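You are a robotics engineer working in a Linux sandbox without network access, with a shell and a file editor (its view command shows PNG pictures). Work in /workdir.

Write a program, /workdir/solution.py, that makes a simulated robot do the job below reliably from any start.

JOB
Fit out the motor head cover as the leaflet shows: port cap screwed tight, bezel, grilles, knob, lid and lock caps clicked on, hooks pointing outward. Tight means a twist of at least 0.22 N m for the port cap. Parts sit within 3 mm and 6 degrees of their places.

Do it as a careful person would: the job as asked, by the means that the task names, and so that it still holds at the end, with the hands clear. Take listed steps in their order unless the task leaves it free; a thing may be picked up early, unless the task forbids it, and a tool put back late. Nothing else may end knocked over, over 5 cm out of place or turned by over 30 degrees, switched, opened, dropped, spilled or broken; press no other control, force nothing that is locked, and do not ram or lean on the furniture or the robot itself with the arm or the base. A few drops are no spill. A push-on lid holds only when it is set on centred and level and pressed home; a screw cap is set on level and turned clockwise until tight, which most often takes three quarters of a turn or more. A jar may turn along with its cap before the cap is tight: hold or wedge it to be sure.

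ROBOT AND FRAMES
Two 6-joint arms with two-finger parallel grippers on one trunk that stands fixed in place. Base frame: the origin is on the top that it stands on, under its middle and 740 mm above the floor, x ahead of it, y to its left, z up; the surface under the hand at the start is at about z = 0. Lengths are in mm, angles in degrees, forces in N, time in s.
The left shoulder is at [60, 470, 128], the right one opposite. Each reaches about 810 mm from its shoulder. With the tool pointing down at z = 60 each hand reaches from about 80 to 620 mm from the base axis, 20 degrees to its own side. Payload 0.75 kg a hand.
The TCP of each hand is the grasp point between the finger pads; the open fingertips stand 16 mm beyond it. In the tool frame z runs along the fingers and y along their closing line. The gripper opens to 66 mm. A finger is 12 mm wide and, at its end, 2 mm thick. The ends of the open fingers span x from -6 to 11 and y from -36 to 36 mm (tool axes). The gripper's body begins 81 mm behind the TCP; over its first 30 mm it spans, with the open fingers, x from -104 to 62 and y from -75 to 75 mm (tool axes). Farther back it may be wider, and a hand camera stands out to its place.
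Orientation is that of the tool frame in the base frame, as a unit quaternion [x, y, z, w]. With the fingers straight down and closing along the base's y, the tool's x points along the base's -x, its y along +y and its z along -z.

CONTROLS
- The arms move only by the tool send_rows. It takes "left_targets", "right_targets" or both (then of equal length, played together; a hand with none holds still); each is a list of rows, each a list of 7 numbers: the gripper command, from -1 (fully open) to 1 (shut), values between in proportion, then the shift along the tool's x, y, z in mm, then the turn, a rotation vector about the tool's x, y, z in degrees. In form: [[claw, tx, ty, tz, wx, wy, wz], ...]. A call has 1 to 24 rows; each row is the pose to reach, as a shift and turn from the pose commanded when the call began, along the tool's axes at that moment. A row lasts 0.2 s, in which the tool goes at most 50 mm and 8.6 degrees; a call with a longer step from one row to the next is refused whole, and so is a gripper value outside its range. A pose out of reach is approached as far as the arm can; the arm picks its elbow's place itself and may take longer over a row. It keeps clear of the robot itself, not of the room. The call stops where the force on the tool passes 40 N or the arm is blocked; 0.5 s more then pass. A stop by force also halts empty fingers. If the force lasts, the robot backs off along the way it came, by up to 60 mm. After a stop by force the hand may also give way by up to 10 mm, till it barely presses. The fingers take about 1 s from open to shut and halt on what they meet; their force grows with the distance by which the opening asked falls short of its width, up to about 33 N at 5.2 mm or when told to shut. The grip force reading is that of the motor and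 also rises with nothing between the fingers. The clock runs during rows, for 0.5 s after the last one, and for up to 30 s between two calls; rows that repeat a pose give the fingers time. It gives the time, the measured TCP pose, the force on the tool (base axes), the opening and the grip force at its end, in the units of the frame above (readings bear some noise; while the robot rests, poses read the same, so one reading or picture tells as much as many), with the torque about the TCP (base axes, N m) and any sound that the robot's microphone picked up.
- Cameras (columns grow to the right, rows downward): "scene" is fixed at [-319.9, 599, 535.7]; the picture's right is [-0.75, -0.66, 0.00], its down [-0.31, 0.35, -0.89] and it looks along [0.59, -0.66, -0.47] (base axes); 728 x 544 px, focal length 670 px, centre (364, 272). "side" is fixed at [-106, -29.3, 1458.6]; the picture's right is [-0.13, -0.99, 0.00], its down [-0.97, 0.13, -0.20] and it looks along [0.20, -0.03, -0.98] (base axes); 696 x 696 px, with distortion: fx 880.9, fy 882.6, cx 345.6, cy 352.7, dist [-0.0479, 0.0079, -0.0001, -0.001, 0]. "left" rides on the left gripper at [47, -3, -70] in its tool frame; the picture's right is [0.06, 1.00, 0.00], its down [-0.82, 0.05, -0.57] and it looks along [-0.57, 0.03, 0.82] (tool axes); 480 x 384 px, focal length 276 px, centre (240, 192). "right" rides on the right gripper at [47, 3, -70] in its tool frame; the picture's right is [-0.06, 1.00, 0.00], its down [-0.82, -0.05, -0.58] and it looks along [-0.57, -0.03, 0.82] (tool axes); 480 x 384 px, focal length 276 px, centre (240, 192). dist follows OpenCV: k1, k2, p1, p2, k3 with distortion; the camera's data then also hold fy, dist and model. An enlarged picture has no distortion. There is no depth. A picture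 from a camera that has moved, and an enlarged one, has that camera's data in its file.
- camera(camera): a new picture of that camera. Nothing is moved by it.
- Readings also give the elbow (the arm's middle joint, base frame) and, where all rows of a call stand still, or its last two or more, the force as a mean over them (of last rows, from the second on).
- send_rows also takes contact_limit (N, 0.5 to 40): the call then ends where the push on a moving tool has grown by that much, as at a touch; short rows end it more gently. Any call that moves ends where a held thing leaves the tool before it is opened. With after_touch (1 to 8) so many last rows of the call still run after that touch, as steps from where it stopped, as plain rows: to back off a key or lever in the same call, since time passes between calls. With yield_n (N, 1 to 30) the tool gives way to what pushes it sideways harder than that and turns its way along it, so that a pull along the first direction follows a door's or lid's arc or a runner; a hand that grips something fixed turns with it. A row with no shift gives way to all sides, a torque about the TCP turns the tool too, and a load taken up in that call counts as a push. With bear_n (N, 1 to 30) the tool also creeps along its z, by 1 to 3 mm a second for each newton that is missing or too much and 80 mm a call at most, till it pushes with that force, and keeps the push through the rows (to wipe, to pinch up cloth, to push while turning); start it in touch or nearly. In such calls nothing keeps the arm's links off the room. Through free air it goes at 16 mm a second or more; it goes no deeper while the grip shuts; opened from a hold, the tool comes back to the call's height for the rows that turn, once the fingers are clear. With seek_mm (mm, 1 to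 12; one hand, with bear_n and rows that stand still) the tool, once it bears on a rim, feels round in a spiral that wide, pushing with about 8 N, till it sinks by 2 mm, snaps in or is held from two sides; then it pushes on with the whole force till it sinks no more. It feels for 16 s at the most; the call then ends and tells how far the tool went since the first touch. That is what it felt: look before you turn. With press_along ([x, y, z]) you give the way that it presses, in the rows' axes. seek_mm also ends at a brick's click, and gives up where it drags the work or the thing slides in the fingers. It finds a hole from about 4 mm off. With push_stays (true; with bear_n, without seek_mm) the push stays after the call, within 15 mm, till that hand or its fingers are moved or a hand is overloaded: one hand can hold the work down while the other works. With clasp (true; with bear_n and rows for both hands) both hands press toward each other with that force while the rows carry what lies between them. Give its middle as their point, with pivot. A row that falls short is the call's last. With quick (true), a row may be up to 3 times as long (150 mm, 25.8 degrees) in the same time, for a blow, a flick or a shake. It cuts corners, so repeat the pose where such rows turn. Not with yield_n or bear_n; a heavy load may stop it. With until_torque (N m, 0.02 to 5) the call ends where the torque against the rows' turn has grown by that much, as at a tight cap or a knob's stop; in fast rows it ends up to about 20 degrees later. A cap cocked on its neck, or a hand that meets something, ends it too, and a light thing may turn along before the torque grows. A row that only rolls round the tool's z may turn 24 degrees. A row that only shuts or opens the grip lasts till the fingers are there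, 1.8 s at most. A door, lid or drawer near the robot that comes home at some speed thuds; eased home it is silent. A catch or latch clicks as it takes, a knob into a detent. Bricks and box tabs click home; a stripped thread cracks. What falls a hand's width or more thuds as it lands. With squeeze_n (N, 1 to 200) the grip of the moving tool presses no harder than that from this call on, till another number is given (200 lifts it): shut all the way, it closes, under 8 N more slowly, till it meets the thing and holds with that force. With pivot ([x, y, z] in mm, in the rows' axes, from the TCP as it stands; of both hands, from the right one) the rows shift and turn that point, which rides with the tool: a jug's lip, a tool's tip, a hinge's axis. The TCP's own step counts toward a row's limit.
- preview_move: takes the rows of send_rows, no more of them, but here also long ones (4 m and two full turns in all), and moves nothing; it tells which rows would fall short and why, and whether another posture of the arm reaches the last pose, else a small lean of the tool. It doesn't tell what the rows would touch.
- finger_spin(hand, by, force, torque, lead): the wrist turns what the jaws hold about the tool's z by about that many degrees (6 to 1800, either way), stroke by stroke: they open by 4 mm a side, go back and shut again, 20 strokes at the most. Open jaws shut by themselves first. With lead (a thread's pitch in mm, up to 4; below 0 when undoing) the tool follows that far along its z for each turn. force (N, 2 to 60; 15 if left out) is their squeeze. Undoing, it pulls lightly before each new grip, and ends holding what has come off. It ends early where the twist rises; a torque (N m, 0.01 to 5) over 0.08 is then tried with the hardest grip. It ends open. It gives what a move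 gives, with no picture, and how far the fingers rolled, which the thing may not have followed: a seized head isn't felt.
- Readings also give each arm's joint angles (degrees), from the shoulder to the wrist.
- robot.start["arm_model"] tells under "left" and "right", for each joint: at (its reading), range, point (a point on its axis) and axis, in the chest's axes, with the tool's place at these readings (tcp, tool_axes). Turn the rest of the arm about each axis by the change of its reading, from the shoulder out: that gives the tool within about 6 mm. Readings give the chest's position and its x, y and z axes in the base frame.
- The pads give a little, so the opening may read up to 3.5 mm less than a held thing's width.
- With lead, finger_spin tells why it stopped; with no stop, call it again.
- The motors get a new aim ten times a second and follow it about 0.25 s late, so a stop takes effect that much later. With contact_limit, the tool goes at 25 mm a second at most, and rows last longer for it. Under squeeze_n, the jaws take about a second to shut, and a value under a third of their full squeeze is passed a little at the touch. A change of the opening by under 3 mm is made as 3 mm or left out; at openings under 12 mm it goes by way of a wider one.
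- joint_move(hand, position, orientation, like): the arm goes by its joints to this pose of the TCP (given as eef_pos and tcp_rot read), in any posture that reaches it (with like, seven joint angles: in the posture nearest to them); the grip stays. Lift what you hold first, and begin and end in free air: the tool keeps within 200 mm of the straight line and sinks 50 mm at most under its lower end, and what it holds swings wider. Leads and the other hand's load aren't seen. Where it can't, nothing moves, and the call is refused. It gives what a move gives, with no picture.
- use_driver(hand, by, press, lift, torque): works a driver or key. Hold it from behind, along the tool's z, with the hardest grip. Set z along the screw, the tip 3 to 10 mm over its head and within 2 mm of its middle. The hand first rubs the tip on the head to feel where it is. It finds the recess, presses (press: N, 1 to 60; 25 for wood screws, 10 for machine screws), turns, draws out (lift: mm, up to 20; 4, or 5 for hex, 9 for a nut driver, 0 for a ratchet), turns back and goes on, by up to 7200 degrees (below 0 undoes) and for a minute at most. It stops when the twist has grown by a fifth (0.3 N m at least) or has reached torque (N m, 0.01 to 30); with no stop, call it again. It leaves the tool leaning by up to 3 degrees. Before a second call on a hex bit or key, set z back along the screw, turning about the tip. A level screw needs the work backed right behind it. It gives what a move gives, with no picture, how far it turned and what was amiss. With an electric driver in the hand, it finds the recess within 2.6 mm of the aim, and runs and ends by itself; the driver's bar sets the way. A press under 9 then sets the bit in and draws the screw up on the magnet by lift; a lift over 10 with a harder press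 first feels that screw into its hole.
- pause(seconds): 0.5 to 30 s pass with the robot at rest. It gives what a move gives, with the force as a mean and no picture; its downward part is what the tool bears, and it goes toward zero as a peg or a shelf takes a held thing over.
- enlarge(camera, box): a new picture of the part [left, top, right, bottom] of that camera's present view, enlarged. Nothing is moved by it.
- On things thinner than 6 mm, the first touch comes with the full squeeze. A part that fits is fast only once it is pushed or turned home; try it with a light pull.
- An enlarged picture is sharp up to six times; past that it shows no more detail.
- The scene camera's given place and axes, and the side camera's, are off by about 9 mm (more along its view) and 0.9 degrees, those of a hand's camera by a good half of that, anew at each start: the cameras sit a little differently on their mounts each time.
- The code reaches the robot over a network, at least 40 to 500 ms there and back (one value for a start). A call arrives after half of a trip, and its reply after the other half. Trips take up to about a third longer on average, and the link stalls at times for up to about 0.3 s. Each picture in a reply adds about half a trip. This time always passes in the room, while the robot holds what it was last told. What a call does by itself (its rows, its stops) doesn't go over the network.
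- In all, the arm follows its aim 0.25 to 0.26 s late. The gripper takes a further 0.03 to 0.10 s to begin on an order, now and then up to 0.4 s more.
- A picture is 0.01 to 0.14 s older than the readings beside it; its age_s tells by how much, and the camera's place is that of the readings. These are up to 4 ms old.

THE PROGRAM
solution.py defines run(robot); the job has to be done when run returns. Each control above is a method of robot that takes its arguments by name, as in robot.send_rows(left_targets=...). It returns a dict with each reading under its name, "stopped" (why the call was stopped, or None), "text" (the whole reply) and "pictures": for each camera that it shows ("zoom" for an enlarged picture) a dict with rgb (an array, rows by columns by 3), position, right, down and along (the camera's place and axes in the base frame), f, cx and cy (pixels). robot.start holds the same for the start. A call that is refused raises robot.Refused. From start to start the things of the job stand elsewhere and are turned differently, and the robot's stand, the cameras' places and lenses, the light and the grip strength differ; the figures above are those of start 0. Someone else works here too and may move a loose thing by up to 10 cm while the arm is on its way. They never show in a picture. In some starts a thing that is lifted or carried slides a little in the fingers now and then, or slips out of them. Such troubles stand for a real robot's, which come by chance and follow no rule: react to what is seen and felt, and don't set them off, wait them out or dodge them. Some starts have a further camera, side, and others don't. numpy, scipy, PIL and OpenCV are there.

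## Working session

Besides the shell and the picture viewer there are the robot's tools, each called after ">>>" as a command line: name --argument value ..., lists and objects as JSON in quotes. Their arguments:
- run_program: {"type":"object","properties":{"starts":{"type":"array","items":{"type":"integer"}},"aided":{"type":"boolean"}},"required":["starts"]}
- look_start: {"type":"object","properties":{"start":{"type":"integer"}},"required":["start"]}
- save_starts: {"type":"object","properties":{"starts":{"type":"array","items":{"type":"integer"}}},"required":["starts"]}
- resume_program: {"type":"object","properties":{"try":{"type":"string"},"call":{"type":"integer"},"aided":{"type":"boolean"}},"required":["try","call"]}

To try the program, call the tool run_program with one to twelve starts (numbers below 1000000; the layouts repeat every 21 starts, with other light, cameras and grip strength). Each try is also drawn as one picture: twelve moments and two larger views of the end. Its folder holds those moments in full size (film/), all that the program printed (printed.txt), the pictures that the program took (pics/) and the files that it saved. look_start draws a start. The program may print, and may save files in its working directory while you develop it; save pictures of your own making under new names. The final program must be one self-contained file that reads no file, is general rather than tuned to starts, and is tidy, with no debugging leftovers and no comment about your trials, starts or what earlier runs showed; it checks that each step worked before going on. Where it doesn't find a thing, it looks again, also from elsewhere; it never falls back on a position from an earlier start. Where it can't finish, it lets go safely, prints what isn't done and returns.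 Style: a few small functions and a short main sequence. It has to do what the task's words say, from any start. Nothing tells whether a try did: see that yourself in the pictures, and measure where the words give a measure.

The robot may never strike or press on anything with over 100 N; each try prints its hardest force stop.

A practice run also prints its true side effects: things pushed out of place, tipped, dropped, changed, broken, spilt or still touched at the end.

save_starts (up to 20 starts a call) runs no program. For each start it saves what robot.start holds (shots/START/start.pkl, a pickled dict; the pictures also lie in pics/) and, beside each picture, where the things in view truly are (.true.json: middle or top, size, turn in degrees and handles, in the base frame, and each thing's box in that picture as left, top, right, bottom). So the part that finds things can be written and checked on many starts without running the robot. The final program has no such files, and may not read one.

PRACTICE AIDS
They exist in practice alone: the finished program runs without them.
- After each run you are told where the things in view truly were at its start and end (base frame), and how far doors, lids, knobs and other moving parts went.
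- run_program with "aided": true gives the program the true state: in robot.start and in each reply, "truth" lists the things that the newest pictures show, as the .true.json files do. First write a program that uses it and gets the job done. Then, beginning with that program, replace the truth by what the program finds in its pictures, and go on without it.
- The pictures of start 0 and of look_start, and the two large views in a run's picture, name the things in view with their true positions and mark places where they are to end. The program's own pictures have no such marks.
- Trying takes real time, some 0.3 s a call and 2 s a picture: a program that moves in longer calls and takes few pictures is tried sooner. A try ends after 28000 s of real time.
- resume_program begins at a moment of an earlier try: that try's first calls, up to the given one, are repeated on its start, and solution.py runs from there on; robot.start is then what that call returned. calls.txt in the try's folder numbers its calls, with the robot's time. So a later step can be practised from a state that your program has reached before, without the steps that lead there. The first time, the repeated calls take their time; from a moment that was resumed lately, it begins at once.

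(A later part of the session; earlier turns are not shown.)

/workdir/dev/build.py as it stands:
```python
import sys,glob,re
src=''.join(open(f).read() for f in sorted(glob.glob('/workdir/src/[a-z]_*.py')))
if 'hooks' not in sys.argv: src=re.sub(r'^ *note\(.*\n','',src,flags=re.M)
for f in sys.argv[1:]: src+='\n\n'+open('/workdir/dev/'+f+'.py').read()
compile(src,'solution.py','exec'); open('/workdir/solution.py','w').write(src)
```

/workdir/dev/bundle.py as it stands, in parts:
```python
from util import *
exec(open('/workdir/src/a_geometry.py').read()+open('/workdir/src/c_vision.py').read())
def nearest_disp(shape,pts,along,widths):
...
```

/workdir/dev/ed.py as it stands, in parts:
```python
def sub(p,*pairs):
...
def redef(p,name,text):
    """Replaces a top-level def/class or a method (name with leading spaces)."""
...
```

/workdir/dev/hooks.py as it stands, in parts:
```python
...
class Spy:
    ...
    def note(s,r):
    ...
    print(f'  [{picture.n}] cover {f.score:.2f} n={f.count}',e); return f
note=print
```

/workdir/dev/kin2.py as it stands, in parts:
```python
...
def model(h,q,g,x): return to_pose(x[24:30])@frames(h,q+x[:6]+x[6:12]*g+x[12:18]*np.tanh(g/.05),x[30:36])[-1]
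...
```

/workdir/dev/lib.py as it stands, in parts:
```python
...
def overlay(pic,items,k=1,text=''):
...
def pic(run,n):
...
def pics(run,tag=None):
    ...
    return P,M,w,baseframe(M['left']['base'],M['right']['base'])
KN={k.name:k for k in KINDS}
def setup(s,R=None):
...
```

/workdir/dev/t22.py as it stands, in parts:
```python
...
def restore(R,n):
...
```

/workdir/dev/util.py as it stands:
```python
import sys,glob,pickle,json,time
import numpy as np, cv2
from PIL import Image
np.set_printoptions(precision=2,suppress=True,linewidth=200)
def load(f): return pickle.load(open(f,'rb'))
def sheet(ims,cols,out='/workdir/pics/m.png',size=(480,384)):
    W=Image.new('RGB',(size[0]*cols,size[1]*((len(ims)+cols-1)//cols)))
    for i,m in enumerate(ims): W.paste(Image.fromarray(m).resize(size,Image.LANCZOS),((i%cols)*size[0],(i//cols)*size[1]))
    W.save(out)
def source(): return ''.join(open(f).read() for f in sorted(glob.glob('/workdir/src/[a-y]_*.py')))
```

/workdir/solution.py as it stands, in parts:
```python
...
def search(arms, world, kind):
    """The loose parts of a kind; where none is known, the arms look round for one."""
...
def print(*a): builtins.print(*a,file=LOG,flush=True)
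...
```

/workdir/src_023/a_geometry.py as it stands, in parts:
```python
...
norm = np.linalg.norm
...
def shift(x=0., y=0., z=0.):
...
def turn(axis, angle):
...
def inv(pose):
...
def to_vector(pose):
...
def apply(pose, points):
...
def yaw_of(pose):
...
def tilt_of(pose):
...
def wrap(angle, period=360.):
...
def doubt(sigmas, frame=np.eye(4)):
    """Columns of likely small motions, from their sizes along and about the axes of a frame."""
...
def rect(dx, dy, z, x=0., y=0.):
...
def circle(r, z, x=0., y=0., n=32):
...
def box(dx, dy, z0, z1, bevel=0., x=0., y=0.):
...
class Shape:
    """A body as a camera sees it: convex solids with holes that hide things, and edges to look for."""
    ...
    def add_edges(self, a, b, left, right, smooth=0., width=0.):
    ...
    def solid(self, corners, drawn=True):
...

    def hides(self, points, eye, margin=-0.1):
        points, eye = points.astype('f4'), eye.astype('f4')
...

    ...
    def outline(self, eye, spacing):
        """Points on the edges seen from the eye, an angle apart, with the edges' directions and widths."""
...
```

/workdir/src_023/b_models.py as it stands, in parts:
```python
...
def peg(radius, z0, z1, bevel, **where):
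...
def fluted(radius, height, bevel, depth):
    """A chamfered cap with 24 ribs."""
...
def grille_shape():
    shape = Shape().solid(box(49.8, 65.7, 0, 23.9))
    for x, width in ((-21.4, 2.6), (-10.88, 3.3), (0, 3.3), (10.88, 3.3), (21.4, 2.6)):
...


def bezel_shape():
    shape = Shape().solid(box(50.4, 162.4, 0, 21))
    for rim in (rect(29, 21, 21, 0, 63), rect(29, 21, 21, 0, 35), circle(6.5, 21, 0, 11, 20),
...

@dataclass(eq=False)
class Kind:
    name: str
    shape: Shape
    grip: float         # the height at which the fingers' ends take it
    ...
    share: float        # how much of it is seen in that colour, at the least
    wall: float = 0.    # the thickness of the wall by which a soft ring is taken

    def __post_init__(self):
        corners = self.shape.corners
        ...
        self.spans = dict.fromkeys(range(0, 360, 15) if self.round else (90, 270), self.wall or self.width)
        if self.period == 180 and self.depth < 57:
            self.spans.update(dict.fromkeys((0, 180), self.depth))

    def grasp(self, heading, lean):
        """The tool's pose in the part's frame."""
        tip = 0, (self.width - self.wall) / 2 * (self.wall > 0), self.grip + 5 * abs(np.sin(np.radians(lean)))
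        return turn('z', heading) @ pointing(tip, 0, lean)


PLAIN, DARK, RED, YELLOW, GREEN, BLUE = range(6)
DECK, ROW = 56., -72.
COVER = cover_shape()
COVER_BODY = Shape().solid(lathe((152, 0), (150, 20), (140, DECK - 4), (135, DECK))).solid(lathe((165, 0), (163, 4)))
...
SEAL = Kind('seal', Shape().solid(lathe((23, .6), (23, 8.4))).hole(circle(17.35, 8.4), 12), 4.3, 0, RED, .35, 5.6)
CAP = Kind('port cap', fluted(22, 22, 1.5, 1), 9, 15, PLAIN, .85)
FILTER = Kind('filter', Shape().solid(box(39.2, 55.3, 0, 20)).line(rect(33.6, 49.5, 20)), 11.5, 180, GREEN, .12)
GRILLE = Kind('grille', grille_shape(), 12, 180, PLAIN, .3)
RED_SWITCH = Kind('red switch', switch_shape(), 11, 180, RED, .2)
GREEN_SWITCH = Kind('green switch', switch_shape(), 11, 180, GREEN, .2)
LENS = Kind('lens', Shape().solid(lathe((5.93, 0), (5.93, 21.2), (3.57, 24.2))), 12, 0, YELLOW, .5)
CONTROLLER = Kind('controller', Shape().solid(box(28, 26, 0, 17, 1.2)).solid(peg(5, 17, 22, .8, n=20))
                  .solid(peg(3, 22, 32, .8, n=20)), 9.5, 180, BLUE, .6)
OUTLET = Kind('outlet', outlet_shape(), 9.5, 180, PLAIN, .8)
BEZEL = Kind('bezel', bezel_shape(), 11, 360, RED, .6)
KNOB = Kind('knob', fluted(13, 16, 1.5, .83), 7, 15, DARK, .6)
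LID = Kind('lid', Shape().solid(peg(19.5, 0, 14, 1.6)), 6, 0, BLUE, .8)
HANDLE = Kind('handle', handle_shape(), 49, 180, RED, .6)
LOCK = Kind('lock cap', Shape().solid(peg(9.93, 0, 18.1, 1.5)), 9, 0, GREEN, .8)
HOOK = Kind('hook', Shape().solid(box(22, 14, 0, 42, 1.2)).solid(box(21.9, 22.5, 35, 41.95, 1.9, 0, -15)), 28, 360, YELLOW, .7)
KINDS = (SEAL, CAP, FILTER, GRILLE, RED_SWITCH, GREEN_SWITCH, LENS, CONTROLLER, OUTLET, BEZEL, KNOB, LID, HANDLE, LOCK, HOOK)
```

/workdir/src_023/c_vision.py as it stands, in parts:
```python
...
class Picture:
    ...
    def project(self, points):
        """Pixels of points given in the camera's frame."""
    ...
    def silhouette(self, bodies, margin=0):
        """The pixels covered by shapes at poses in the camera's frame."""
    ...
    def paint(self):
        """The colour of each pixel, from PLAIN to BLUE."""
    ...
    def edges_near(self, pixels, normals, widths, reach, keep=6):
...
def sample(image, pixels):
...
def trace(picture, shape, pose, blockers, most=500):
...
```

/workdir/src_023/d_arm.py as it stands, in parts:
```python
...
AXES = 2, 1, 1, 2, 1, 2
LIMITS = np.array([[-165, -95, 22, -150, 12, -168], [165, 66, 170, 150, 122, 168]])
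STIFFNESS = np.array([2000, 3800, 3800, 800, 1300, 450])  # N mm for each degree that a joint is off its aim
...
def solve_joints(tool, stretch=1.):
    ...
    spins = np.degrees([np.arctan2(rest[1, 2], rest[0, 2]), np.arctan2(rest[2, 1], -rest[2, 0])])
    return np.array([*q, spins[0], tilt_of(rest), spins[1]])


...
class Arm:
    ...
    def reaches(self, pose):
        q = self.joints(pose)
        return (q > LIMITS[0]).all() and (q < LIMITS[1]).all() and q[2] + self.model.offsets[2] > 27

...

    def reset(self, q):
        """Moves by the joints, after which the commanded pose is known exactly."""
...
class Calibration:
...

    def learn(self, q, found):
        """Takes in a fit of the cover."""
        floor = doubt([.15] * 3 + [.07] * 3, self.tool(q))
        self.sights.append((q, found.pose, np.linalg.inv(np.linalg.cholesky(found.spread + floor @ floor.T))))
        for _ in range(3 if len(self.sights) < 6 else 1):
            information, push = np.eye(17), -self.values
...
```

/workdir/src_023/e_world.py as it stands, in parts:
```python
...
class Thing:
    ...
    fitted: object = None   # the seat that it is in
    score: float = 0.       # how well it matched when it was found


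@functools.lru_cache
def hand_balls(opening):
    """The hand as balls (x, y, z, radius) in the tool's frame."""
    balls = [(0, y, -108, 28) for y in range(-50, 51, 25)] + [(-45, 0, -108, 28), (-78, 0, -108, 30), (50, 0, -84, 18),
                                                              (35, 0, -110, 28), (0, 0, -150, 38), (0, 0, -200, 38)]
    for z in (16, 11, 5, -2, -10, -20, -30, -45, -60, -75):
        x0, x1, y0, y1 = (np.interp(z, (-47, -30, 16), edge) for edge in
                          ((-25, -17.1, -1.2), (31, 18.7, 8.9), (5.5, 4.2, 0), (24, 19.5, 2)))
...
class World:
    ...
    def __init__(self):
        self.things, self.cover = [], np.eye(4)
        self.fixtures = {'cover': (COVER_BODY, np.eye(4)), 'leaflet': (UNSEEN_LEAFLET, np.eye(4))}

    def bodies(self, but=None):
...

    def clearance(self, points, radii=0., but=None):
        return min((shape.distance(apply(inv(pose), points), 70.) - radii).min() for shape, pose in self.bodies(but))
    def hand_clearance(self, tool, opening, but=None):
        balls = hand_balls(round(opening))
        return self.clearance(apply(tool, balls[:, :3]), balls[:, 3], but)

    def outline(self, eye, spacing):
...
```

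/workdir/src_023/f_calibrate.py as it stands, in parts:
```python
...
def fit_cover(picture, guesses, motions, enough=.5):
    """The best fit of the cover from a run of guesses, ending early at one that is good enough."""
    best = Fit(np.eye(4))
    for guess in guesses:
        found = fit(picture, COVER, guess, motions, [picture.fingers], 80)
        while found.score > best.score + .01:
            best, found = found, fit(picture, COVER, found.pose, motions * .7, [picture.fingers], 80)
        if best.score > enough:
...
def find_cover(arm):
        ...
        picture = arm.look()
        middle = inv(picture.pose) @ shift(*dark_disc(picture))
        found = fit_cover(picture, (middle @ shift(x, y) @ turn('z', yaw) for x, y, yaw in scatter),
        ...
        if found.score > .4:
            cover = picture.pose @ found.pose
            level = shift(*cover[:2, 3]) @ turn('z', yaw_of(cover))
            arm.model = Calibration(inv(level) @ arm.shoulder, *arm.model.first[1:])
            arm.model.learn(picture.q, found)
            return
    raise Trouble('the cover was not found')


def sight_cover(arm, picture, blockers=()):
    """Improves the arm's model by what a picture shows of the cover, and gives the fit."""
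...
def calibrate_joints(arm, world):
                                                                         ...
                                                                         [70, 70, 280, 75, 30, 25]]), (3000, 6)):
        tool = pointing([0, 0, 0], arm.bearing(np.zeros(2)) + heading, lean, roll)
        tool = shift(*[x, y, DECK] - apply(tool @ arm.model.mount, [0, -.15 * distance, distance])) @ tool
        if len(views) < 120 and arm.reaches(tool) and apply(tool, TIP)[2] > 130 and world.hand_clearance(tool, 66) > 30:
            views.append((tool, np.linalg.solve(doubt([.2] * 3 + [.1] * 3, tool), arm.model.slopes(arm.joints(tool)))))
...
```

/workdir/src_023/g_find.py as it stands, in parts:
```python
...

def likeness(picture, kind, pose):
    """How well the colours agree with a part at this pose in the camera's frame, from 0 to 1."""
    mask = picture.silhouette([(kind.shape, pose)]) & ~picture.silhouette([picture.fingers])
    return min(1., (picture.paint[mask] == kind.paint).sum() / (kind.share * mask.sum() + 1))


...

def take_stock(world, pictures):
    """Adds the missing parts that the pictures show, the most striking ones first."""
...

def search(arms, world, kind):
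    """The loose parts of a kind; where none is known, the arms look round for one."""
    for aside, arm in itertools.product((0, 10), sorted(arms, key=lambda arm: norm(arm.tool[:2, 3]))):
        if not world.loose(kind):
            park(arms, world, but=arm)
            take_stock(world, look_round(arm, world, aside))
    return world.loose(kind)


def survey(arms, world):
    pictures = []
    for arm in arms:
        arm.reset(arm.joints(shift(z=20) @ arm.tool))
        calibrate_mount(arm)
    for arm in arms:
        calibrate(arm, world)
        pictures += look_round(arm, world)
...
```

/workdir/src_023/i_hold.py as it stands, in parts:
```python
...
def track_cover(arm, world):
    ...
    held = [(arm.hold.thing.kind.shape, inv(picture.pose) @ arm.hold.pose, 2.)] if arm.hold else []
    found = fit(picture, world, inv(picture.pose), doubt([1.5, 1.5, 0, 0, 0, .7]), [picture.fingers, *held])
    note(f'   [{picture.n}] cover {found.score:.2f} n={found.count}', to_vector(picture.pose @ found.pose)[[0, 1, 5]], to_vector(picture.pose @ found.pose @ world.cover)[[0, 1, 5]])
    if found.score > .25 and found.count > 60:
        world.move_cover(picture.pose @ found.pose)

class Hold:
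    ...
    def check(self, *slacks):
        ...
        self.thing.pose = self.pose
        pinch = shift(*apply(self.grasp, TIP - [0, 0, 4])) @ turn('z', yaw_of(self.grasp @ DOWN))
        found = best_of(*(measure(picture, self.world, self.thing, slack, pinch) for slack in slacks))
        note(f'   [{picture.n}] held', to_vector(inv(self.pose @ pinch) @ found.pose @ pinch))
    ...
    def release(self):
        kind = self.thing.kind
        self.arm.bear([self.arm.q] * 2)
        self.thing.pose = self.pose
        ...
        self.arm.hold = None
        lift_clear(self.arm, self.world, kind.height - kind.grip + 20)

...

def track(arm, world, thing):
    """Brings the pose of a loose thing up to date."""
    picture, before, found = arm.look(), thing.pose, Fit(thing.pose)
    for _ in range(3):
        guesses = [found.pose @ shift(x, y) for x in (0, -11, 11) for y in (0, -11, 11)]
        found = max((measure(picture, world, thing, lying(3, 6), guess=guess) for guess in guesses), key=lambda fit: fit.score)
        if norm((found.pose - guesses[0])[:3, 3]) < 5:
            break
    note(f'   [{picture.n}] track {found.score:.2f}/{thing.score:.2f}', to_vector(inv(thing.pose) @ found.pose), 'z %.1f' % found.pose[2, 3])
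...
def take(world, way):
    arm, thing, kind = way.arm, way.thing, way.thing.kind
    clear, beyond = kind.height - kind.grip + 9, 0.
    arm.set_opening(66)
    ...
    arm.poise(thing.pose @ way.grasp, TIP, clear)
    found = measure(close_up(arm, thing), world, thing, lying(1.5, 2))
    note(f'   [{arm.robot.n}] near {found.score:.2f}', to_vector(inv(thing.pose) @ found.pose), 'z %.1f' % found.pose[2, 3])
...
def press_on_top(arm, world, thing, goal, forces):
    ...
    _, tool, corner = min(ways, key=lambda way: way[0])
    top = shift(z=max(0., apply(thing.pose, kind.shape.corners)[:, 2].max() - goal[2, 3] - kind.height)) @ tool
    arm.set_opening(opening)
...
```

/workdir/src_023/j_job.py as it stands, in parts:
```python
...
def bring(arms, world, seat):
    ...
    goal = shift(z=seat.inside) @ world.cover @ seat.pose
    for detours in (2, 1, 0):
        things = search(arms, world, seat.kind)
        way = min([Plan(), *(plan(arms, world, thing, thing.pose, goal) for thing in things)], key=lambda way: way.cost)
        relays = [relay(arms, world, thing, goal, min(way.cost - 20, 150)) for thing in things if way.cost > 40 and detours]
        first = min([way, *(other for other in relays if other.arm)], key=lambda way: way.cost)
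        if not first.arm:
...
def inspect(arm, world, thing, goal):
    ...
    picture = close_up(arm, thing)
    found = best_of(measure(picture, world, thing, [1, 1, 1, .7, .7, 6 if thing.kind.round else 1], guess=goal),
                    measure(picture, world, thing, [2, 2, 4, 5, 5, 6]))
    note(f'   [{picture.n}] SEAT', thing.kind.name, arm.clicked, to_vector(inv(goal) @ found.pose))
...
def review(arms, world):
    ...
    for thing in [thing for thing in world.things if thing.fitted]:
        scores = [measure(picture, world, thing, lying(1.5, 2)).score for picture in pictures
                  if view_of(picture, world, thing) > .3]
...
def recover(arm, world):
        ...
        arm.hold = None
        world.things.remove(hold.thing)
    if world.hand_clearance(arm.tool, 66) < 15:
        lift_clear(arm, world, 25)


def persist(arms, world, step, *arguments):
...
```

```bash
cd /workdir && python3 dev/build.py && cp solution.py solution_023_clean.py; grep -E "found|^== lock" runs/023_start50/log.txt; grep -E "found|^== lock|^== han" runs/023_start59/log.txt; sed -n 526,530p runs/023_start50/calls.txt; sed -n 550,554p runs/023_start59/calls.txt; cd dev;  export PYTHONPATH=.:$PYTHONPATH; python3 - <<'E'
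from lib import *
for n in (527,531,537): print(n,[(k,T[:3,3].round()) for k,T,f in pic('023_start50',n).things if k=='lock cap'])
print([(p.n,p.tag) for p in pics('023_start50') if p.n>537 and p.n<625])
E
grep -h "held" ../runs/023_start*/log.txt | grep -v "left the" | python3 -c "
import sys,re,numpy as np
V=np.array([list(map(float,re.search(r'held \[(.*)\]',l).group(1).split())) for l in sys.stdin]); print(len(V)); print(V[(np.abs(V[:,2])>1)|(np.abs(V[:,3:5]).max(1)>2.5)])"
```

```text
   found red switch 0.33 [ 24.31 216.92  -0.12]
   found green switch 0.31 [-145.33  292.32   -0.  ]
   found outlet 0.31 [-209.49  292.29    0.4 ]
found 19 
   found port cap 0.44 [  93.43 -487.4     0.36]
== lock cap right lean 0 open 42 cost inf RELAY 10 922
== lock cap right lean 0 open 42 cost inf RELAY 11 966
== lock cap left lean 10 open 42 cost 10  1003
   found lock cap 0.50 [-196.8    30.42   -0.22]
== lock cap right lean 10 open 42 cost 10  1082
found 19 
== handle left lean 0 open 46 cost 9  1035
   found handle 0.50 [122.39 366.98  -0.14]
== handle left lean 0 open 46 cost 17  1075
== lock cap right lean 0 open 42 cost inf RELAY 11 1136
== lock cap left lean 10 open 42 cost 10  1175
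== lock cap right lean 10 open 42 cost 10  1235
   found lock cap 0.60 [ 173.39 -114.1    -0.17]
== lock cap right lean 20 open 42 cost 15  1262
526 869.5 s send_rows
527 869.7 s enlarge
528 876.0 s send_rows
529 876.9 s joint_move
530 892.2 s send_rows
550 1017.7 s send_rows
551 1018.1 s camera
552 1021.3 s send_rows
553 1022.4 s joint_move
554 1027.0 s send_rows
527 [('lock cap', array([  51., -225.,   -0.])), ('lock cap', array([ -16., -180.,    0.]))]
531 [('lock cap', array([ -16., -180.,    0.]))]
537 [('lock cap', array([ -16., -180.,    0.]))]
[(539, 'down lock cap'), (549, 'pick lock cap'), (551, 'pick lock cap'), (555, 'pick lock cap'), (557, 'hand lock cap'), (558, 'hand lock cap'), (569, 'seat lock cap'), (571, 'search'), (573, 'search'), (575, 'search'), (577, 'search'), (579, 'search'), (581, 'search'), (583, 'search'), (585, 'search'), (587, 'search'), (589, 'search'), (592, 'pick lock cap'), (594, 'pick lock cap'), (598, 'pick lock cap'), (600, 'hand lock cap'), (601, 'hand lock cap'), (612, 'seat lock cap'), (614, 'pick hook'), (616, 'pick hook'), (620, 'pick hook'), (622, 'hand hook'), (623, 'hand hook')]
498
[[-0.19  0.02 -3.87  0.16  0.1   0.01]
 [ 0.14 -0.01 -3.72 -0.08  0.01 -0.07]
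 [-2.19 -0.14  1.73 -0.73 -0.67 -0.06]
 [-0.23  0.01 -1.49  0.17 -2.08  0.12]
 [-0.22  0.05 -4.69 -0.28  0.14 -0.01]
 [ 0.1   0.05 -3.5   0.39  1.5   0.42]
 [-0.76  0.13 -2.08 -0.23 -0.68  0.16]
 [ 0.22 -0.01 -3.91 -0.35  0.05 -0.1 ]
 [ 0.32 -0.01 -2.54 -0.8   1.53 -1.89]
 [-0.05 -0.02 -3.38 -0.18  2.84  0.2 ]
 [-0.05 -0.02 -2.98 -0.29  0.69  0.11]
 [-0.01 -0.01 -2.41  0.01 -0.17 -0.06]]
```

```bash
cd /workdir
cd dev && export PYTHONPATH=.:$PYTHONPATH && python3 -c "
from util import *
m=load('/workdir/shots/0/start.pkl')['arm_model']['left']; print([(j['range']) for j in (m['joints'] if isinstance(m,dict) else m)])"; cat > /tmp/e7.py <<'E'
from ed import *
# ---- fit in several pictures, poses in the world
redef('src/c_vision.py','fit','''def fit(views, shape, pose, motions, tries=40, nearer=(0, 0, 0)):
    """Refines a shape's pose in views (pictures with their blockers); motions (see doubt) tell how far it may be off.

    Blur may make it seem nearer than it is, or farther, by about the shift given.
    """
    motions = np.c_[motions, np.r_[nearer, 0, 0, 0]]
    found, moved = Fit(pose), np.zeros(motions.shape[1])
    for stage in range(3):
        traces = [(picture, *trace(picture, shape, inv(picture.pose) @ found.pose, blockers, (160, 260, 500)[stage]))
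                  for picture, blockers in views]
        slopes = np.vstack([np.zeros((0, 6)), *(points[-1] for points in traces)]) @ motions
        if len(slopes) < 12:
            return Fit(pose)
        scatter = np.sqrt((slopes ** 2).sum(1).mean()) + 1e-6
        wide = (min(scatter, 18.), min(scatter, 2.5), 0.)[stage]
        guesses = np.random.default_rng(stage).normal(size=((tries, tries // 2 + 1, 1)[stage], len(moved)))
        if stage == 1:
            guesses = guesses @ np.linalg.cholesky(np.linalg.inv(information)).T
        guesses *= wide / (np.sqrt(((guesses @ slopes.T) ** 2).mean()) + 1e-9)
        guesses[0] = 0
        blurs = np.geomspace(*((max(wide / 2, 1.5), 1.2, 10), (1.3, 0.8, 6), (0.9, 0.7, 6))[stage])
        edges = [picture.edges_near(pixels, normals, widths, int(2.5 * wide) + 4, (6, 4, 3)[stage])
                 for picture, pixels, normals, widths, _ in traces if len(pixels)]
        step, score, information = match(slopes, *map(np.vstack, zip(*edges)), guesses, moved, blurs)
        moved = moved + step
        found = Fit(found.pose @ screw(motions @ step), score, len(slopes),
                    motions @ np.linalg.solve(information, motions.T))
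    found.pose = found.pose @ shift(*-moved[-1] * motions[:3, -1])
    return found
''')
sub('src/d_arm.py',
('''    def learn(self, q, found):
        """Takes in a fit of the cover."""
        floor = doubt([.15] * 3 + [.07] * 3, self.tool(q))
        self.sights.append((q, found.pose, np.linalg.inv(np.linalg.cholesky(found.spread + floor @ floor.T))))
''','''    def learn(self, picture, found):
        """Takes in a fit of the cover."""
        floor = doubt([.15] * 3 + [.07] * 3, self.tool(picture.q))
        whiten = np.linalg.inv(np.linalg.cholesky(found.spread + floor @ floor.T))
        self.sights.append((picture.q, inv(picture.pose) @ found.pose, whiten))
'''),
("    return np.array([*q, spins[0], tilt_of(rest), spins[1]])\n","""    if abs(spins[0]) > 150:
        return np.array([*q, wrap(spins[0] + 180), -tilt_of(rest), wrap(spins[1] + 180)])
    return np.array([*q, spins[0], tilt_of(rest), spins[1]])
"""),
("-150, 12, -168]","-150, -45, -168]"),
("and q[2] + self.model.offsets[2] > 27","and q[2] + self.model.offsets[2] > 27 and abs(q[4]) > 12"),
("""    def reset(self, q):""",'''    def sighting(self, spot, distance, heading, lean, roll=0.):
        """The tool's pose with a spot well in the camera's view; the heading counts from the way the arm reaches."""
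        tool = pointing([0, 0, 0], self.bearing(spot) + heading, lean, roll)
        return shift(*spot - apply(tool @ self.model.mount, [0, -.15 * distance, distance])) @ tool

    def reset(self, q):'''))
sub('src/f_calibrate.py',
("    best = Fit(np.eye(4))\n","    best, view = Fit(np.eye(4)), [(picture, [picture.fingers])]\n"),
("fit(picture, COVER, guess, motions, [picture.fingers], 80)","fit(view, COVER, guess, motions, 80)"),
("fit(picture, COVER, found.pose, motions * .7, [picture.fingers], 80)","fit(view, COVER, found.pose, motions * .7, 80)"),
("middle = inv(picture.pose) @ shift(*dark_disc(picture))","middle = shift(*dark_disc(picture))"),
("""            cover = picture.pose @ found.pose
            level = shift(*cover[:2, 3]) @ turn('z', yaw_of(cover))
""","""            level = shift(*found.pose[:2, 3]) @ turn('z', yaw_of(found.pose))
"""),
("""            arm.model.learn(picture.q, found)
            return
""","""            arm.model.learn(picture, found)
            return
"""),
("""        tool = pointing([0, 0, 0], arm.bearing(np.zeros(2)) + heading, lean, roll)
        tool = shift(*[x, y, DECK] - apply(tool @ arm.model.mount, [0, -.15 * distance, distance])) @ tool
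""","""        tool = shift(x, y) @ arm.sighting(np.array([0, 0, DECK]), distance, heading, lean, roll)
"""))
redef('src/f_calibrate.py','sight_cover','''def sight_cover(arm, picture):
    """Improves the arm's model by what a picture shows of the cover."""
    found = fit([(picture, [picture.fingers])], COVER, np.eye(4), arm.model.doubt(picture.q), 120)
    note(f'  [{picture.n}] cover {found.score:.2f} n={found.count}', to_vector(found.pose))
    if found.score > .42 and found.count > 150:
        arm.model.learn(picture, found)
''')
s=open('/workdir/dev/hooks.py').read(); s=s[:s.index('_sight=')]+'note=print\n'; open('/workdir/dev/hooks.py','w').write(s)
# ---- models
sub('src/a_geometry.py',('''    def hides(self''','''    def hollow(self, rim):
        """The rim of a hollow in the underside."""
        for shape in {self, self.detail}:
            shape.add_edges(rim, np.roll(rim, -1, 0), -self.UP, -self.UP)
        return self

    def hides(self'''))
sub('src/b_models.py',
("""    wall: float = 0.    # the thickness of the wall by which a soft ring is taken
""","""    wall: float = 0.    # the thickness of the wall by which a soft ring is taken
    stem: tuple = ()    # the thickness, y and z of a stem by which it is taken when it lies on its side
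"""),
("""        if self.period == 180 and self.depth < 57:
            self.spans.update(dict.fromkeys((0, 180), self.depth))
""","""        if self.stem or self.depth < 57 and not self.round:
            self.spans.update(dict.fromkeys((0, 180), self.stem[0] if self.stem else self.depth))
"""),
("""        tip = 0, (self.width - self.wall) / 2 * (self.wall > 0), self.grip + 5 * abs(np.sin(np.radians(lean)))
        return turn('z', heading) @ pointing(tip, 0, lean)
""",'''        y, z = self.stem[1:] if self.stem and heading % 180 == 0 else (0, self.grip)
        sine, aside = np.sin(np.radians(lean)), (self.width - self.wall) / 2 * (self.wall > 0)
        return shift(0, y, z) @ turn('z', heading) @ pointing((4 * sine ** 3, aside, 5 * abs(sine)), 0, lean)

    def resting(self, attitude):
        """The part's pose when it is turned so, its middle over the origin and its lowest corner at z = 0."""
        pose = attitude @ shift(z=-self.height / 2)
        return shift(z=-apply(pose, self.shape.corners)[:, 2].min()) @ pose
'''),
("Shape().solid(box(49.8, 65.7, 0, 23.9))","Shape().solid(box(49.8, 65.7, 0, 23.9)).hollow(rect(45.4, 61.4, 0))"),
("Shape().solid(box(50.4, 162.4, 0, 21))","Shape().solid(box(50.4, 162.4, 0, 21)).hollow(rect(46, 158, 0))"),
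("fluted(22, 22, 1.5, 1),","fluted(22, 22, 1.5, 1).hollow(circle(17.5, 0)),"),
("fluted(13, 16, 1.5, .83),","fluted(13, 16, 1.5, .83).hollow(circle(3.3, 0)),"),
("peg(19.5, 0, 14, 1.6)),","peg(19.5, 0, 14, 1.6)).hollow(circle(16.5, 0)),"),
("peg(9.93, 0, 18.1, 1.5)),","peg(9.93, 0, 18.1, 1.5)).hollow(circle(5.3, 0)),"),
("49, 180, RED, .6)","49, 180, RED, .6, stem=(14, 58.6, 11))"),
("HOOK = Kind('hook', Shape().solid(box(22, 14, 0, 42, 1.2)).solid(box(21.9, 22.5, 35, 41.95, 1.9, 0, -15)), 28, 360, YELLOW, .7)",
 "HOOK = Kind('hook', Shape().solid(box(22, 14, 0, 42, 1.2)).solid(box(21.9, 22.5, 35, 41.95, 1.9, 0, -15)),\n            28, 360, YELLOW, .7, stem=(14, 0, 9))"),
("KINDS = (SEAL, CAP, FILTER, GRILLE, RED_SWITCH, GREEN_SWITCH, LENS, CONTROLLER, OUTLET, BEZEL, KNOB, LID, HANDLE, LOCK, HOOK)\n",
 "PARTS = (BEZEL, HANDLE, SEAL, RED_SWITCH, FILTER, FILTER, LOCK, LOCK, GREEN_SWITCH, HOOK, HOOK, LENS, LID,\n         CONTROLLER, GRILLE, GRILLE, KNOB, CAP, OUTLET)     # the most striking ones first\n"))
sub('dev/lib.py',("for k in KINDS","for k in PARTS"))
sub('src/e_world.py',
("""    score: float = 0.       # how well it matched when it was found
""","""    score: float = 0.       # how well it matched when it was found

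    @property
    def middle(self):
        return apply(self.pose, [0, 0, self.kind.height / 2])

    @property
    def top(self):
        return apply(self.pose, self.kind.shape.corners)[:, 2].max()
"""),
("        self.things, self.cover = [], np.eye(4)\n","        self.things, self.cover = [], np.eye(4)\n        self.falls = {}     # where a part of each kind last slipped out of the fingers\n"),
("""    def clearance(self""","""    def missing(self, kind):
        return sum(thing.kind is kind for thing in self.things) < PARTS.count(kind)

    def clearance(self"""),
("""        return self.clearance(apply(tool, balls[:, :3]), balls[:, 3], but)
""","""        points, radii = apply(tool, balls[:, :3]), balls[:, 3]
        return min(self.clearance(points, radii, but), 2 * (points[:, 2] - radii).min())
"""))
# ---- finding
redef('src/g_find.py','slide','''def slide(picture, kind, pixels, rest):
    """For each turn of a part that rests in some way, the score and pose with its middle at the best of the pixels."""
    middle = [0, 0, kind.height / 2]
    spot = on_level(picture, pixels.mean(0)[None], apply(rest, middle)[2])[0]
    scale = picture.f / apply(inv(picture.pose), spot)[2]
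    painted = (picture.paint[pixels[:, 1], pixels[:, 0]] == kind.paint).sum() / scale ** 2
    expected = (.7 if tilt_of(rest) < 45 else .25) * kind.share * kind.width * kind.radius
    if norm(spot - picture.pose[:3, 3]) > 460 or painted < expected or (norm(spot[:2]) < 150) != (spot[2] > DECK):
        return
    blur = max(1., kind.radius * scale / 14)
    grain = cv2.GaussianBlur(picture.grain, (0, 0), blur) * max(1, blur / 1.5)
    pixels = pixels[((pixels - pixels[0]) % round(1.4 * blur) == 0).all(1)]
    for yaw in np.arange(0, 360 if abs(rest[2, 2]) < .5 else kind.period or 1, 15 if kind.radius < 50 else 10):
        pose = inv(picture.pose) @ shift(*spot[:2]) @ turn('z', yaw) @ rest
        points, along, _ = kind.shape.outline(inv(pose)[:3, 3], kind.radius * scale / 6 / picture.f)
        across = np.cross(apply(pose, points), along @ pose[:3, :3].T)
        angles = 2 * np.arctan2(across[:, 1], across[:, 0])
        template = picture.project(apply(pose, points)) - picture.project(apply(pose, middle))
        scores = np.tensordot(sample(grain, pixels[:, None] + template), np.c_[np.cos(angles), np.sin(angles)])
        place = on_level(picture, pixels[[scores.argmax()]], spot[2])[0]
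        yield scores.max() / len(angles), shift(*place[:2]) @ turn('z', yaw) @ rest


def guesses_in(picture, world, kind, fallen):
    """Scored poses at which a picture may show a part: standing on the bench or, if fallen, anyhow and on the cover too."""
    rests, known = [np.eye(4)], blockers_in(picture, world)
    if fallen:
        sides = [('x', 0), ('x', 180), ('x', 90), ('y', 90), ('x', -90), ('y', -90)][:3 + int(kind.period // 120)]
        rests = [shift(z=level) @ kind.resting(turn(*side)) for side in sides for level in (0, DECK + 7)]
        known = [body for body in known if body[0] not in (COVER, COVER_BODY)]
    for pixels, rest in itertools.product(patches(picture, kind.paint, known), rests):
        for score, pose in sorted(slide(picture, kind, pixels, rest), key=lambda guess: -guess[0])[:3]:
            yield score * likeness(picture, kind, pose), pose, picture
''')
redef('src/g_find.py','likeness','''def likeness(picture, kind, pose):
    """How well the colours agree with a part at this pose, from 0 to 1."""
    mask = picture.silhouette([(kind.shape, inv(picture.pose) @ pose)]) & ~picture.silhouette([picture.fingers])
    return min(1., (picture.paint[mask] == kind.paint).sum() / (kind.share * mask.sum() + 1))
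''')
redef('src/g_find.py','measure','''def measure(pictures, world, thing, slack, frame=None, guess=None):
    """Fits a thing with a slack about a frame of its own, or else a level one; the score includes the colours."""
    kind, pose = thing.kind, thing.pose if guess is None else guess
    if frame is None:
        frame = inv(pose) @ shift(*apply(pose, [0, 0, kind.height / 2]))
    nearer = (apply(inv(pose), pictures[0].pose[:3, 3]) - [0, 0, kind.height * .7]) * .15 / kind.radius
    views = [(picture, blockers_in(picture, world, thing)) for picture in pictures]
    found = fit(views, kind.shape, pose, doubt(slack, frame), 60, nearer * (len(pictures) == 1))
    found.score *= max(likeness(picture, kind, found.pose) for picture in pictures)
    return found


def settle(pictures, world, thing):
    """The best fit of a thing near its pose, sought from several places since rows of slats or ribs mislead."""
    found = Fit(thing.pose)
    steps = apply(turn('z', yaw_of(thing.pose)), [(x, y, 0) for x in (0, -11, 11) for y in (0, -11, 11)])
    for _ in range(3):
        start = found.pose
        found = max((measure(pictures, world, thing, lying(3, 6), guess=shift(*step) @ start) for step in steps),
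                    key=lambda fit: fit.score)
        if norm((found.pose - start)[:3, 3]) < 5:
            break
    return found
''')
redef('src/g_find.py','find','''def judge(pictures, world, thing, fallen):
    """Scores a supposed thing by the best views of it, and gives these."""
    views = sorted(((view_of(picture, world, thing), picture) for picture in pictures), key=lambda view: -view[0])
    weights = {picture: view for view, picture in views[:4 if fallen else 3] if view > (.4 if fallen else .6)}
    if fallen and weights:
        for distance, angle in (6, 15), (3, 10), (1, 4):
            thing.pose = measure(list(weights), world, thing, [distance] * 3 + [angle] * 3).pose
    scores = [measure([picture], world, thing, lying(1 if fallen else 4, 3)).score for picture in weights]
    thing.score = np.dot(scores, list(weights.values())) / (sum(weights.values()) + (.4 if fallen else .1))
    return list(weights)


def find(world, kind, pictures, fallen=False):
    """The likeliest part of a kind, besides those known, that the pictures show."""
    guesses = [guess for picture in pictures for guess in guesses_in(picture, world, kind, fallen)]
    best, views, tried = Thing(kind, np.eye(4)), [], []
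    for _, pose, picture in sorted(guesses, key=lambda guess: -guess[0]):
        taken = not fallen and world.clearance(apply(pose, [[0, 0, 8]])) < .3 * kind.width
        if taken or len(tried) == (40 if fallen else 6) or any(alike(kind, pose, other, 12, 20) for other in tried):
            continue
        tried.append(pose)
        thing = Thing(kind, measure([picture], world, Thing(kind, pose), lying(2, 6)).pose)
        seen = judge(pictures, world, thing, fallen)
        twice = any(other.kind is kind and norm(other.middle - thing.middle) < 12 for other in world.things)
        if thing.score > best.score and not twice:
            best, views = thing, seen
    if views:
        best.pose = settle(views, world, best).pose
    return best
''')
redef('src/g_find.py','take_stock','''def look_at(arms, world, spot):
    """Close pictures of a spot from several sides, taken by the nearer arm."""
    arm, pictures = min(arms, key=lambda arm: norm(spot[:2] - arm.model.base[:2, 3])), []
    park(arms, world, but=arm)
    arm.set_opening(66)
    for heading in (-120, -40, 40, 120):
        views = (arm.sighting(spot, distance, heading * share, lean)
                 for share in (1, .7) for distance in (185, 235) for lean in (10, 0, -15, -30))
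        view = next((view for view in views if awkwardness(arm, view) < 30 and world.hand_clearance(view, 66) > 25), None)
        if view is not None:
            arm.follow(route(arm, world, view, 66, margin=25))
            pictures.append(arm.look())
    return pictures


def take_stock(world, pictures):
    """Adds the missing parts that the pictures show standing on the bench."""
    for kind in PARTS:
        if world.missing(kind):
            thing = find(world, kind, pictures)
            note(f'   found {kind.name} {thing.score:.2f}', thing.pose[:3, 3]) if thing.score < .35 or len(pictures) < 19 else 0
            world.things += [thing] * int(thing.score > .24)


def find_fallen(arms, world, kind, spot):
    """Adds a fallen part if close pictures show it near a spot."""
    for _ in range(3):
        thing = find(world, kind, look_at(arms, world, spot), True)
        note(f'   [{arms[0].robot.n}] fallen {kind.name} {thing.score:.2f}', thing.middle, thing.pose[2, :3])
        if thing.score < .15 or norm(thing.middle - spot) < 35:
            break
        spot = thing.middle
    world.things += [thing] * int(thing.score > .27)
''')
redef('src/g_find.py','search','''def search(arms, world, kind):
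    """The loose parts of a kind; where one is missing, the arms look for it: where it fell, then all round."""
    if kind in world.falls and world.missing(kind):
        find_fallen(arms, world, kind, world.falls[kind])
    for aside in (0, 10):
        pictures = []
        for arm in sorted(arms, key=lambda arm: norm(arm.tool[:2, 3])):
            if world.missing(kind):
                park(arms, world, but=arm)
                pictures += look_round(arm, world, aside)
                if kind not in world.falls:
                    take_stock(world, pictures)
        if world.missing(kind):
            find_fallen(arms, world, kind, find(world, kind, pictures, True).middle)
    return world.loose(kind)
''')
# ---- planning
redef('src/h_plan.py','holds','''def holds(arm, world, thing, pose, lean, spares, limit):
    """The cost, heading and opening of each way to hold a part at a pose with the tool leaning so much against it."""
    kind, found, best = thing.kind, [], []
    sways = (-35, 0, 35) if kind in (SEAL, CAP) and pose[2, 3] > DECK + 5 else (0,)
    for yaw in kind.spans:
        tool, lengthwise = pose @ kind.grasp(yaw, lean), yaw % 180 == 0 and not kind.round
        cost = (180 - tilt_of(tool)) ** 2 / 80 + 10 * lengthwise
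        if cost < limit and tilt_of(tool) > 125 and not (kind.stem and lengthwise and not 45 < abs(lean) < 115):
            found.append((cost + max(awkwardness(arm, pose @ kind.grasp(yaw + sway, lean)) for sway in sways), yaw, tool))
    for cost, yaw, tool in sorted(found, key=lambda way: way[0]):
        if cost >= (min(best)[0] if best and kind.round else limit):
            break
        shut = apply(shift(z=-4) @ tool, hand_balls(0)[:, :3])
        between = world.clearance(shut[shut[:, 2] > Thing(kind, pose).top + 10], 0, thing)
        for spare in spares:
            opening = min(66, kind.spans[yaw] + spare)
            room = min(between, *(world.hand_clearance(shift(z=z) @ tool, opening, thing) for z in (0, 25)))
            if room > 0:
                best.append((cost + max(0., 6 - room) ** 2 + (spares[0] - spare) / 2, yaw, opening))
            if room > 6:
                break
    return sorted(best)
''')
redef('src/h_plan.py','plan','''def plan(arms, world, thing, start, goal, limit=np.inf, leans=LEANS):
    """The best way to take a part from one pose to another with one grasp, if there is one under a limit of cost."""
    kind, best = thing.kind, Plan(limit)
    for lean, arm in itertools.product(leans, arms):
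        ends = holds(arm, world, thing, goal, lean, [8], best.cost)
        starts = holds(arm, world, thing, start, lean, [22, 15, 9], best.cost - ends[0][0]) if ends else []
        for (first, yaw, opening), (last, end, _) in itertools.product(starts, ends):
            if first + last < best.cost and (end - yaw) % (kind.period or 1) == 0:
                best = Plan(first + last, arm, thing, kind.grasp(yaw, lean), kind.spans[yaw], opening,
                            goal @ turn('z', end - yaw))
    return best
''')
sub('src/h_plan.py',("""

@dataclass(eq=False)
class Plan:""","""LEANS = np.array([0, 5, 10, -10, 15, 20, -20, 25, 30, 35, 40])


@dataclass(eq=False)
class Plan:"""))
open('/workdir/src/h_plan.py','a').write('''

def righting(arms, world, thing):
    """The next move to stand a fallen part up: a quarter turn of the wrist in the open, or else the way there."""
    kind, ways, quarters = thing.kind, [Plan()], round(tilt_of(thing.pose) / 90)
    heading = min(kind.spans, key=lambda yaw: (thing.pose @ turn('z', yaw))[2, 0] + .2 * (yaw % 180 == 0))
    for arm, bearing, radius in itertools.product(arms, range(-10, 100, 10), (370, 420)):
        place = shift(*arm.model.base[:2, 3]) @ turn('z', yaw_of(arm.model.base) - arm.side * bearing) @ shift(radius)
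        lying, turned = (place @ kind.resting(turn('y', 90 * k) @ turn('z', -heading)) for k in (quarters, quarters - 1))
        if world.clearance(apply(place, [[0, 0, 10]]), max(kind.radius, kind.height / 2), thing) > 20:
            limit, lean = min(way.cost for way in ways), [90 * quarters - 38]
            second = plan([arm], world, thing, lying, turned, limit, lean)
            first = plan(arms, world, thing, thing.pose, lying, limit - second.cost, 90 * quarters + LEANS)
            first.cost += second.cost
            ways += [way for way in (first, plan([arm], world, thing, thing.pose, turned, limit, lean)) if way.arm]
    return min(ways, key=lambda way: way.cost)
''')
# ---- holding
sub('src/i_hold.py',
("fit(picture, world, inv(picture.pose), doubt([1.5, 1.5, 0, 0, 0, .7]), [picture.fingers, *held])","fit([(picture, [picture.fingers, *held])], world, np.eye(4), doubt([1.5, 1.5, 0, 0, 0, .7]))"),
("to_vector(picture.pose @ found.pose)[[0, 1, 5]], to_vector(picture.pose @ found.pose @ world.cover)","to_vector(found.pose)[[0, 1, 5]], to_vector(found.pose @ world.cover)"),
("world.move_cover(picture.pose @ found.pose)","world.move_cover(found.pose)"),
("""        pinch = shift(*apply(self.grasp, TIP - [0, 0, 4])) @ turn('z', yaw_of(self.grasp @ DOWN))
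""","""        pinch = self.grasp @ shift(*TIP - [0, 0, 4]) @ DOWN
"""),
("measure(picture, self.world,","measure([picture], self.world,"),
("""        kind = self.thing.kind
        self.arm.bear([self.arm.q] * 2)""","""        self.arm.bear([self.arm.q] * 2)"""),
("kind.height - kind.grip + 20)","self.thing.top - apply(self.arm.tool, TIP)[2] + 21)"),
("clear, beyond = kind.height - kind.grip + 9, 0.","clear, beyond = thing.top - apply(thing.pose @ way.grasp, TIP)[2] + 10, 0."),
("measure(close_up(arm, thing), world","measure([close_up(arm, thing)], world"),
("max(0., apply(thing.pose, kind.shape.corners)[:, 2].max() - goal[2, 3] - kind.height)","max(0., thing.top - goal[2, 3] - kind.height)"))
redef('src/i_hold.py','track','''def track(arm, world, thing):
    """Brings the pose of a loose thing up to date."""
    before, found = thing.pose, settle([arm.look()], world, thing)
    note(f'   [{arm.robot.n}] track {found.score:.2f}/{thing.score:.2f}', to_vector(inv(thing.pose) @ found.pose), 'z %.1f' % found.pose[2, 3])
    confirm(world, thing, found)
    if not alike(thing.kind, before, thing.pose, 7, 12):
        raise Trouble(f'the {thing.kind.name} has moved')
''')
sub('src/j_job.py',("best_of(measure(picture, world","best_of(measure([picture], world"),("                    measure(picture, world, thing, [2","                    measure([picture], world, thing, [2"),
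("[measure(picture, world, thing, lying","[measure([picture], world, thing, lying"),
("for detours in (2, 1, 0):","for detours in range(6)[::-1]:"),
("""        relays = [relay(arms, world, thing, goal, min(way.cost - 20, 150)) for thing in things if way.cost > 40 and detours]
""","""        relays = [righting(arms, world, thing) if tilt_of(thing.pose) > 45 else
                  relay(arms, world, thing, goal, min(way.cost - 20, 150)) for thing in things if way.cost > 40 and detours]
"""),
("""        world.things.remove(hold.thing)
""","""        world.things.remove(hold.thing)
        x, y = hold.pose[:2, 3]
        world.falls[hold.thing.kind] = np.array([x, y, 12 + DECK * (np.hypot(x, y) < 140)])
        lift_clear(arm, world, 60)
"""))
E
python3 /tmp/e7.py && cat t8.py | cut -c1-200
```

```text
from lib import *
ORDER=(BEZEL,HANDLE,SEAL,RED_SWITCH,FILTER,FILTER,LOCK,LOCK,GREEN_SWITCH,HOOK,HOOK,LENS,LID,CONTROLLER,GRILLE,GRILLE,KNOB,CAP,OUTLET)
for s in map(int,sys.argv[1:]):
    P,M,w,B=scene(f'011_start{s}'); t=time.time()
    w.fixtures['leaflet']=LEAFLET,find_leaflet([p for p in P if p.tag=='leaf'])
    TR=[(NAMES[t['name']],B@truthpose(t)) for t in truth(s)]; S=[p for p in P if p.tag in('survey','leaf')]; out=[]
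    for k in ORDER:
        sc,th=find(w,k,S)
        if th is None: out.append(k.name+' NONE'); continue
        d,kk,T=min(((norm(T[:2,3]-th.pose[:2,3]),k,T) for k,T in TR),key=lambda x:x[0])
        ok=kk is k and alike(k,T,th.pose,15,8) or k in(LOCK,GRILLE) and d>25
        out.append('%.2f'%sc+('' if ok else f'({k.name} BAD {kk.name} {d:.0f})')); w.things.append(th)
    print(s,*out,'%.0fs'%(time.time()-t)); pickle.dump([(t.kind.name,t.pose) for t in w.things],open(f'/workdir/runs/011_start{s}/found.pkl','wb'))Traceback (most recent call last):
  File "<string>", line 3, in <module>
    m=load('/workdir/shots/0/start.pkl')['arm_model']['left']; print([(j['range']) for j in (m['joints'] if isinstance(m,dict) else m)])
                                                                                             ~^^^^^^^^^^
KeyError: 'joints'
```

```bash
cd /workdir/dev && export PYTHONPATH=.:$PYTHONPATH && python3 -c "
from util import *
m=load('/workdir/shots/0/start.pkl')['arm_model']['left']; print(m['range'])"; cat > /tmp/e8.py <<'E'
from ed import *
sub('src/i_hold.py',("""        pinch = self.grasp @ shift(*TIP - [0, 0, 4]) @ DOWN
""","""        pinch = inv(self.pose) @ shift(*apply(self.arm.tool, TIP - [0, 0, 4])) @ turn('z', yaw_of(self.arm.tool @ DOWN))
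"""))
sub('src/e_world.py',("""    balls = [(0, y, -108, 28) for y in range(-50, 51, 25)] + [(-45, 0, -108, 28), (-78, 0, -108, 30), (50, 0, -84, 18),
                                                              (35, 0, -110, 28), (0, 0, -150, 38), (0, 0, -200, 38)]
""","""    balls = [(0, y, -108, 28) for y in range(-50, 51, 25)] + [(0, 0, -150, 38), (0, 0, -200, 38)]
    balls += [(-100, 0, -85, 6), (-78, 0, -108, 30), (-45, 0, -108, 28), (35, 0, -110, 28), (50, 0, -84, 18)]
"""))
E
python3 /tmp/e8.py; cat > t25.py <<'E'
from t22 import *
# survey regression: found poses against the poses measured just before each first grasp
for a in sys.argv[1:]:
    R=a.replace('_','_start'); F=[(f,load(f)) for f in sorted(glob.glob(f'/workdir/runs/{R}/p0*.pkl'))]; F=[(f,d) for f,d in F if d['tag']!='survey']
    arms,w,p=restore(a,int(F[0][0][-8:-4])); old=list(w.things); w.things=[]; t0=time.time(); take_stock(w,w.pictures[:0]+[q for h in('left','right') for q in [x for x in w.pictures if x.hand==h][-10:]])
    TR=[(KN[k],T) for i,(f,d) in enumerate(F) if d['tag'].startswith('pick') and not F[i+1][1]['tag'].startswith(('pick','search')) for k,T,_ in d['things'] if 'pick '+k==d['tag'] and norm((T-d['pose'])[:3,3])<125]
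    out=[]
    for k,T in TR:
        e=[min(norm((t.pose-T)[:2,3]) for t in ths if t.kind is k) for ths in(old,w.things)]
        if max(e)>4 and e[0]<30: out.append('%s %.0f>%.0f'%(k.name,*e))
    print(a,len(w.things),'min %.2f'%min(t.score for t in w.things),out,'%.0fs'%(time.time()-t0),flush=True)
E
(python3 t25.py 023_{42,43,45,48,49,50} > /tmp/a.txt 2>&1 &  python3 t25.py 023_{51,52,53,54,57,59} > /tmp/b.txt 2>&1; wait); cat /tmp/a.txt /tmp/b.txt | cut -c1-250; (python3 t24.py 022_2 022_3 022_5  > /tmp/a.txt 2>&1 &  python3 t24.py 022_14 0 18 > /tmp/b.txt 2>&1; wait); cat /tmp/a.txt /tmp/b.txt | cut -c1-250
```

```text
[[-175.0, 175.0], [-104.0, 70.0], [0.0, 0.0], [2.0, 178.0], [-175.0, 175.0], [-105.0, 126.0], [-175.0, 175.0]]
023_42 18 min 0.34 [] 19s
023_43 19 min 0.35 [] 19s
023_45 19 min 0.35 [] 20s
023_48 19 min 0.34 ['grille 0>11', 'grille 11>1'] 20s
023_49 19 min 0.37 ['grille 0>11', 'grille 11>1'] 22s
023_50 19 min 0.31 ['grille 0>11', 'grille 5>0', 'grille 12>2'] 22s
023_51 19 min 0.38 ['grille 12>2'] 18s
023_52 19 min 0.36 ['filter 0>9', 'filter 10>1'] 19s
023_53 19 min 0.30 [] 20s
023_54 19 min 0.32 ['grille 0>11', 'grille 11>0'] 20s
023_57 19 min 0.37 [] 23s
023_59 19 min 0.40 [] 20s
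022_2 sea:R10/24 fil:R20/22 loc:R10/18 loc:R10/10 6s
022_3 sea:R10/17>L10/15 por:R0/9>L10/9 fil:L30/39 gri:R5/7>L0/4 loc:R0/11>L10/11 loc:R15/10 hoo:R0/6>L0/4 32s
022_5 out:L15/23 bez:L10/34 loc:R0/10>L15/10 loc:R10/10 hoo:R20/25 18s
022_14 fil:R20/36>R0/4 out:L20/35 lid:L25/30 han:L20/29 loc:R10/7 loc:R10/10 17s
0 gri:R10/28 red:R10/33 out:L20/33 lid:L25/30 han:L20/28 loc:R10/8 loc:R10/10 7s
18 sea:R20/26>L10/16 por:R0/11>L10/10 fil:L25/30 gri:L25/39 con:L20/24 loc:R0/11>L10/10 loc:R15/9 hoo:R0/7>L0/4 30s
```

```bash
cd /workdir/dev && export PYTHONPATH=.:$PYTHONPATH && grep -h "found" ../runs/023_start42/log.txt; python3 - <<'E'
from t22 import *
R='023_start42'; n=int([f for f in sorted(glob.glob(f'/workdir/runs/{R}/p0*.pkl')) if load(f)['tag']!='survey'][0][-8:-4])
arms,w,p=restore('023_42',n); old=list(w.things); w.things=[]; P=[q for h in('left','right') for q in [x for x in w.pictures if x.hand==h][-10:]]
take_stock(w,P); print([k.name for k in PARTS if w.missing(k)],len(old))
sheet([overlay(p,[(t.kind.shape,inv(p.pose)@t.pose,[p.fingers]) for t in w.things if (inv(p.pose)@t.pose)[2,3]>40],1,str(p.n)) for p in P[:10]],5,size=(320,256))
E
```

```text
   found handle 0.20 [139.23 306.72  -0.5 ]
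   found green switch 0.34 [-87.22 275.75   0.36]
found 18 
   found handle 0.30 [134.   285.22  -0.93]
['handle'] 18
```

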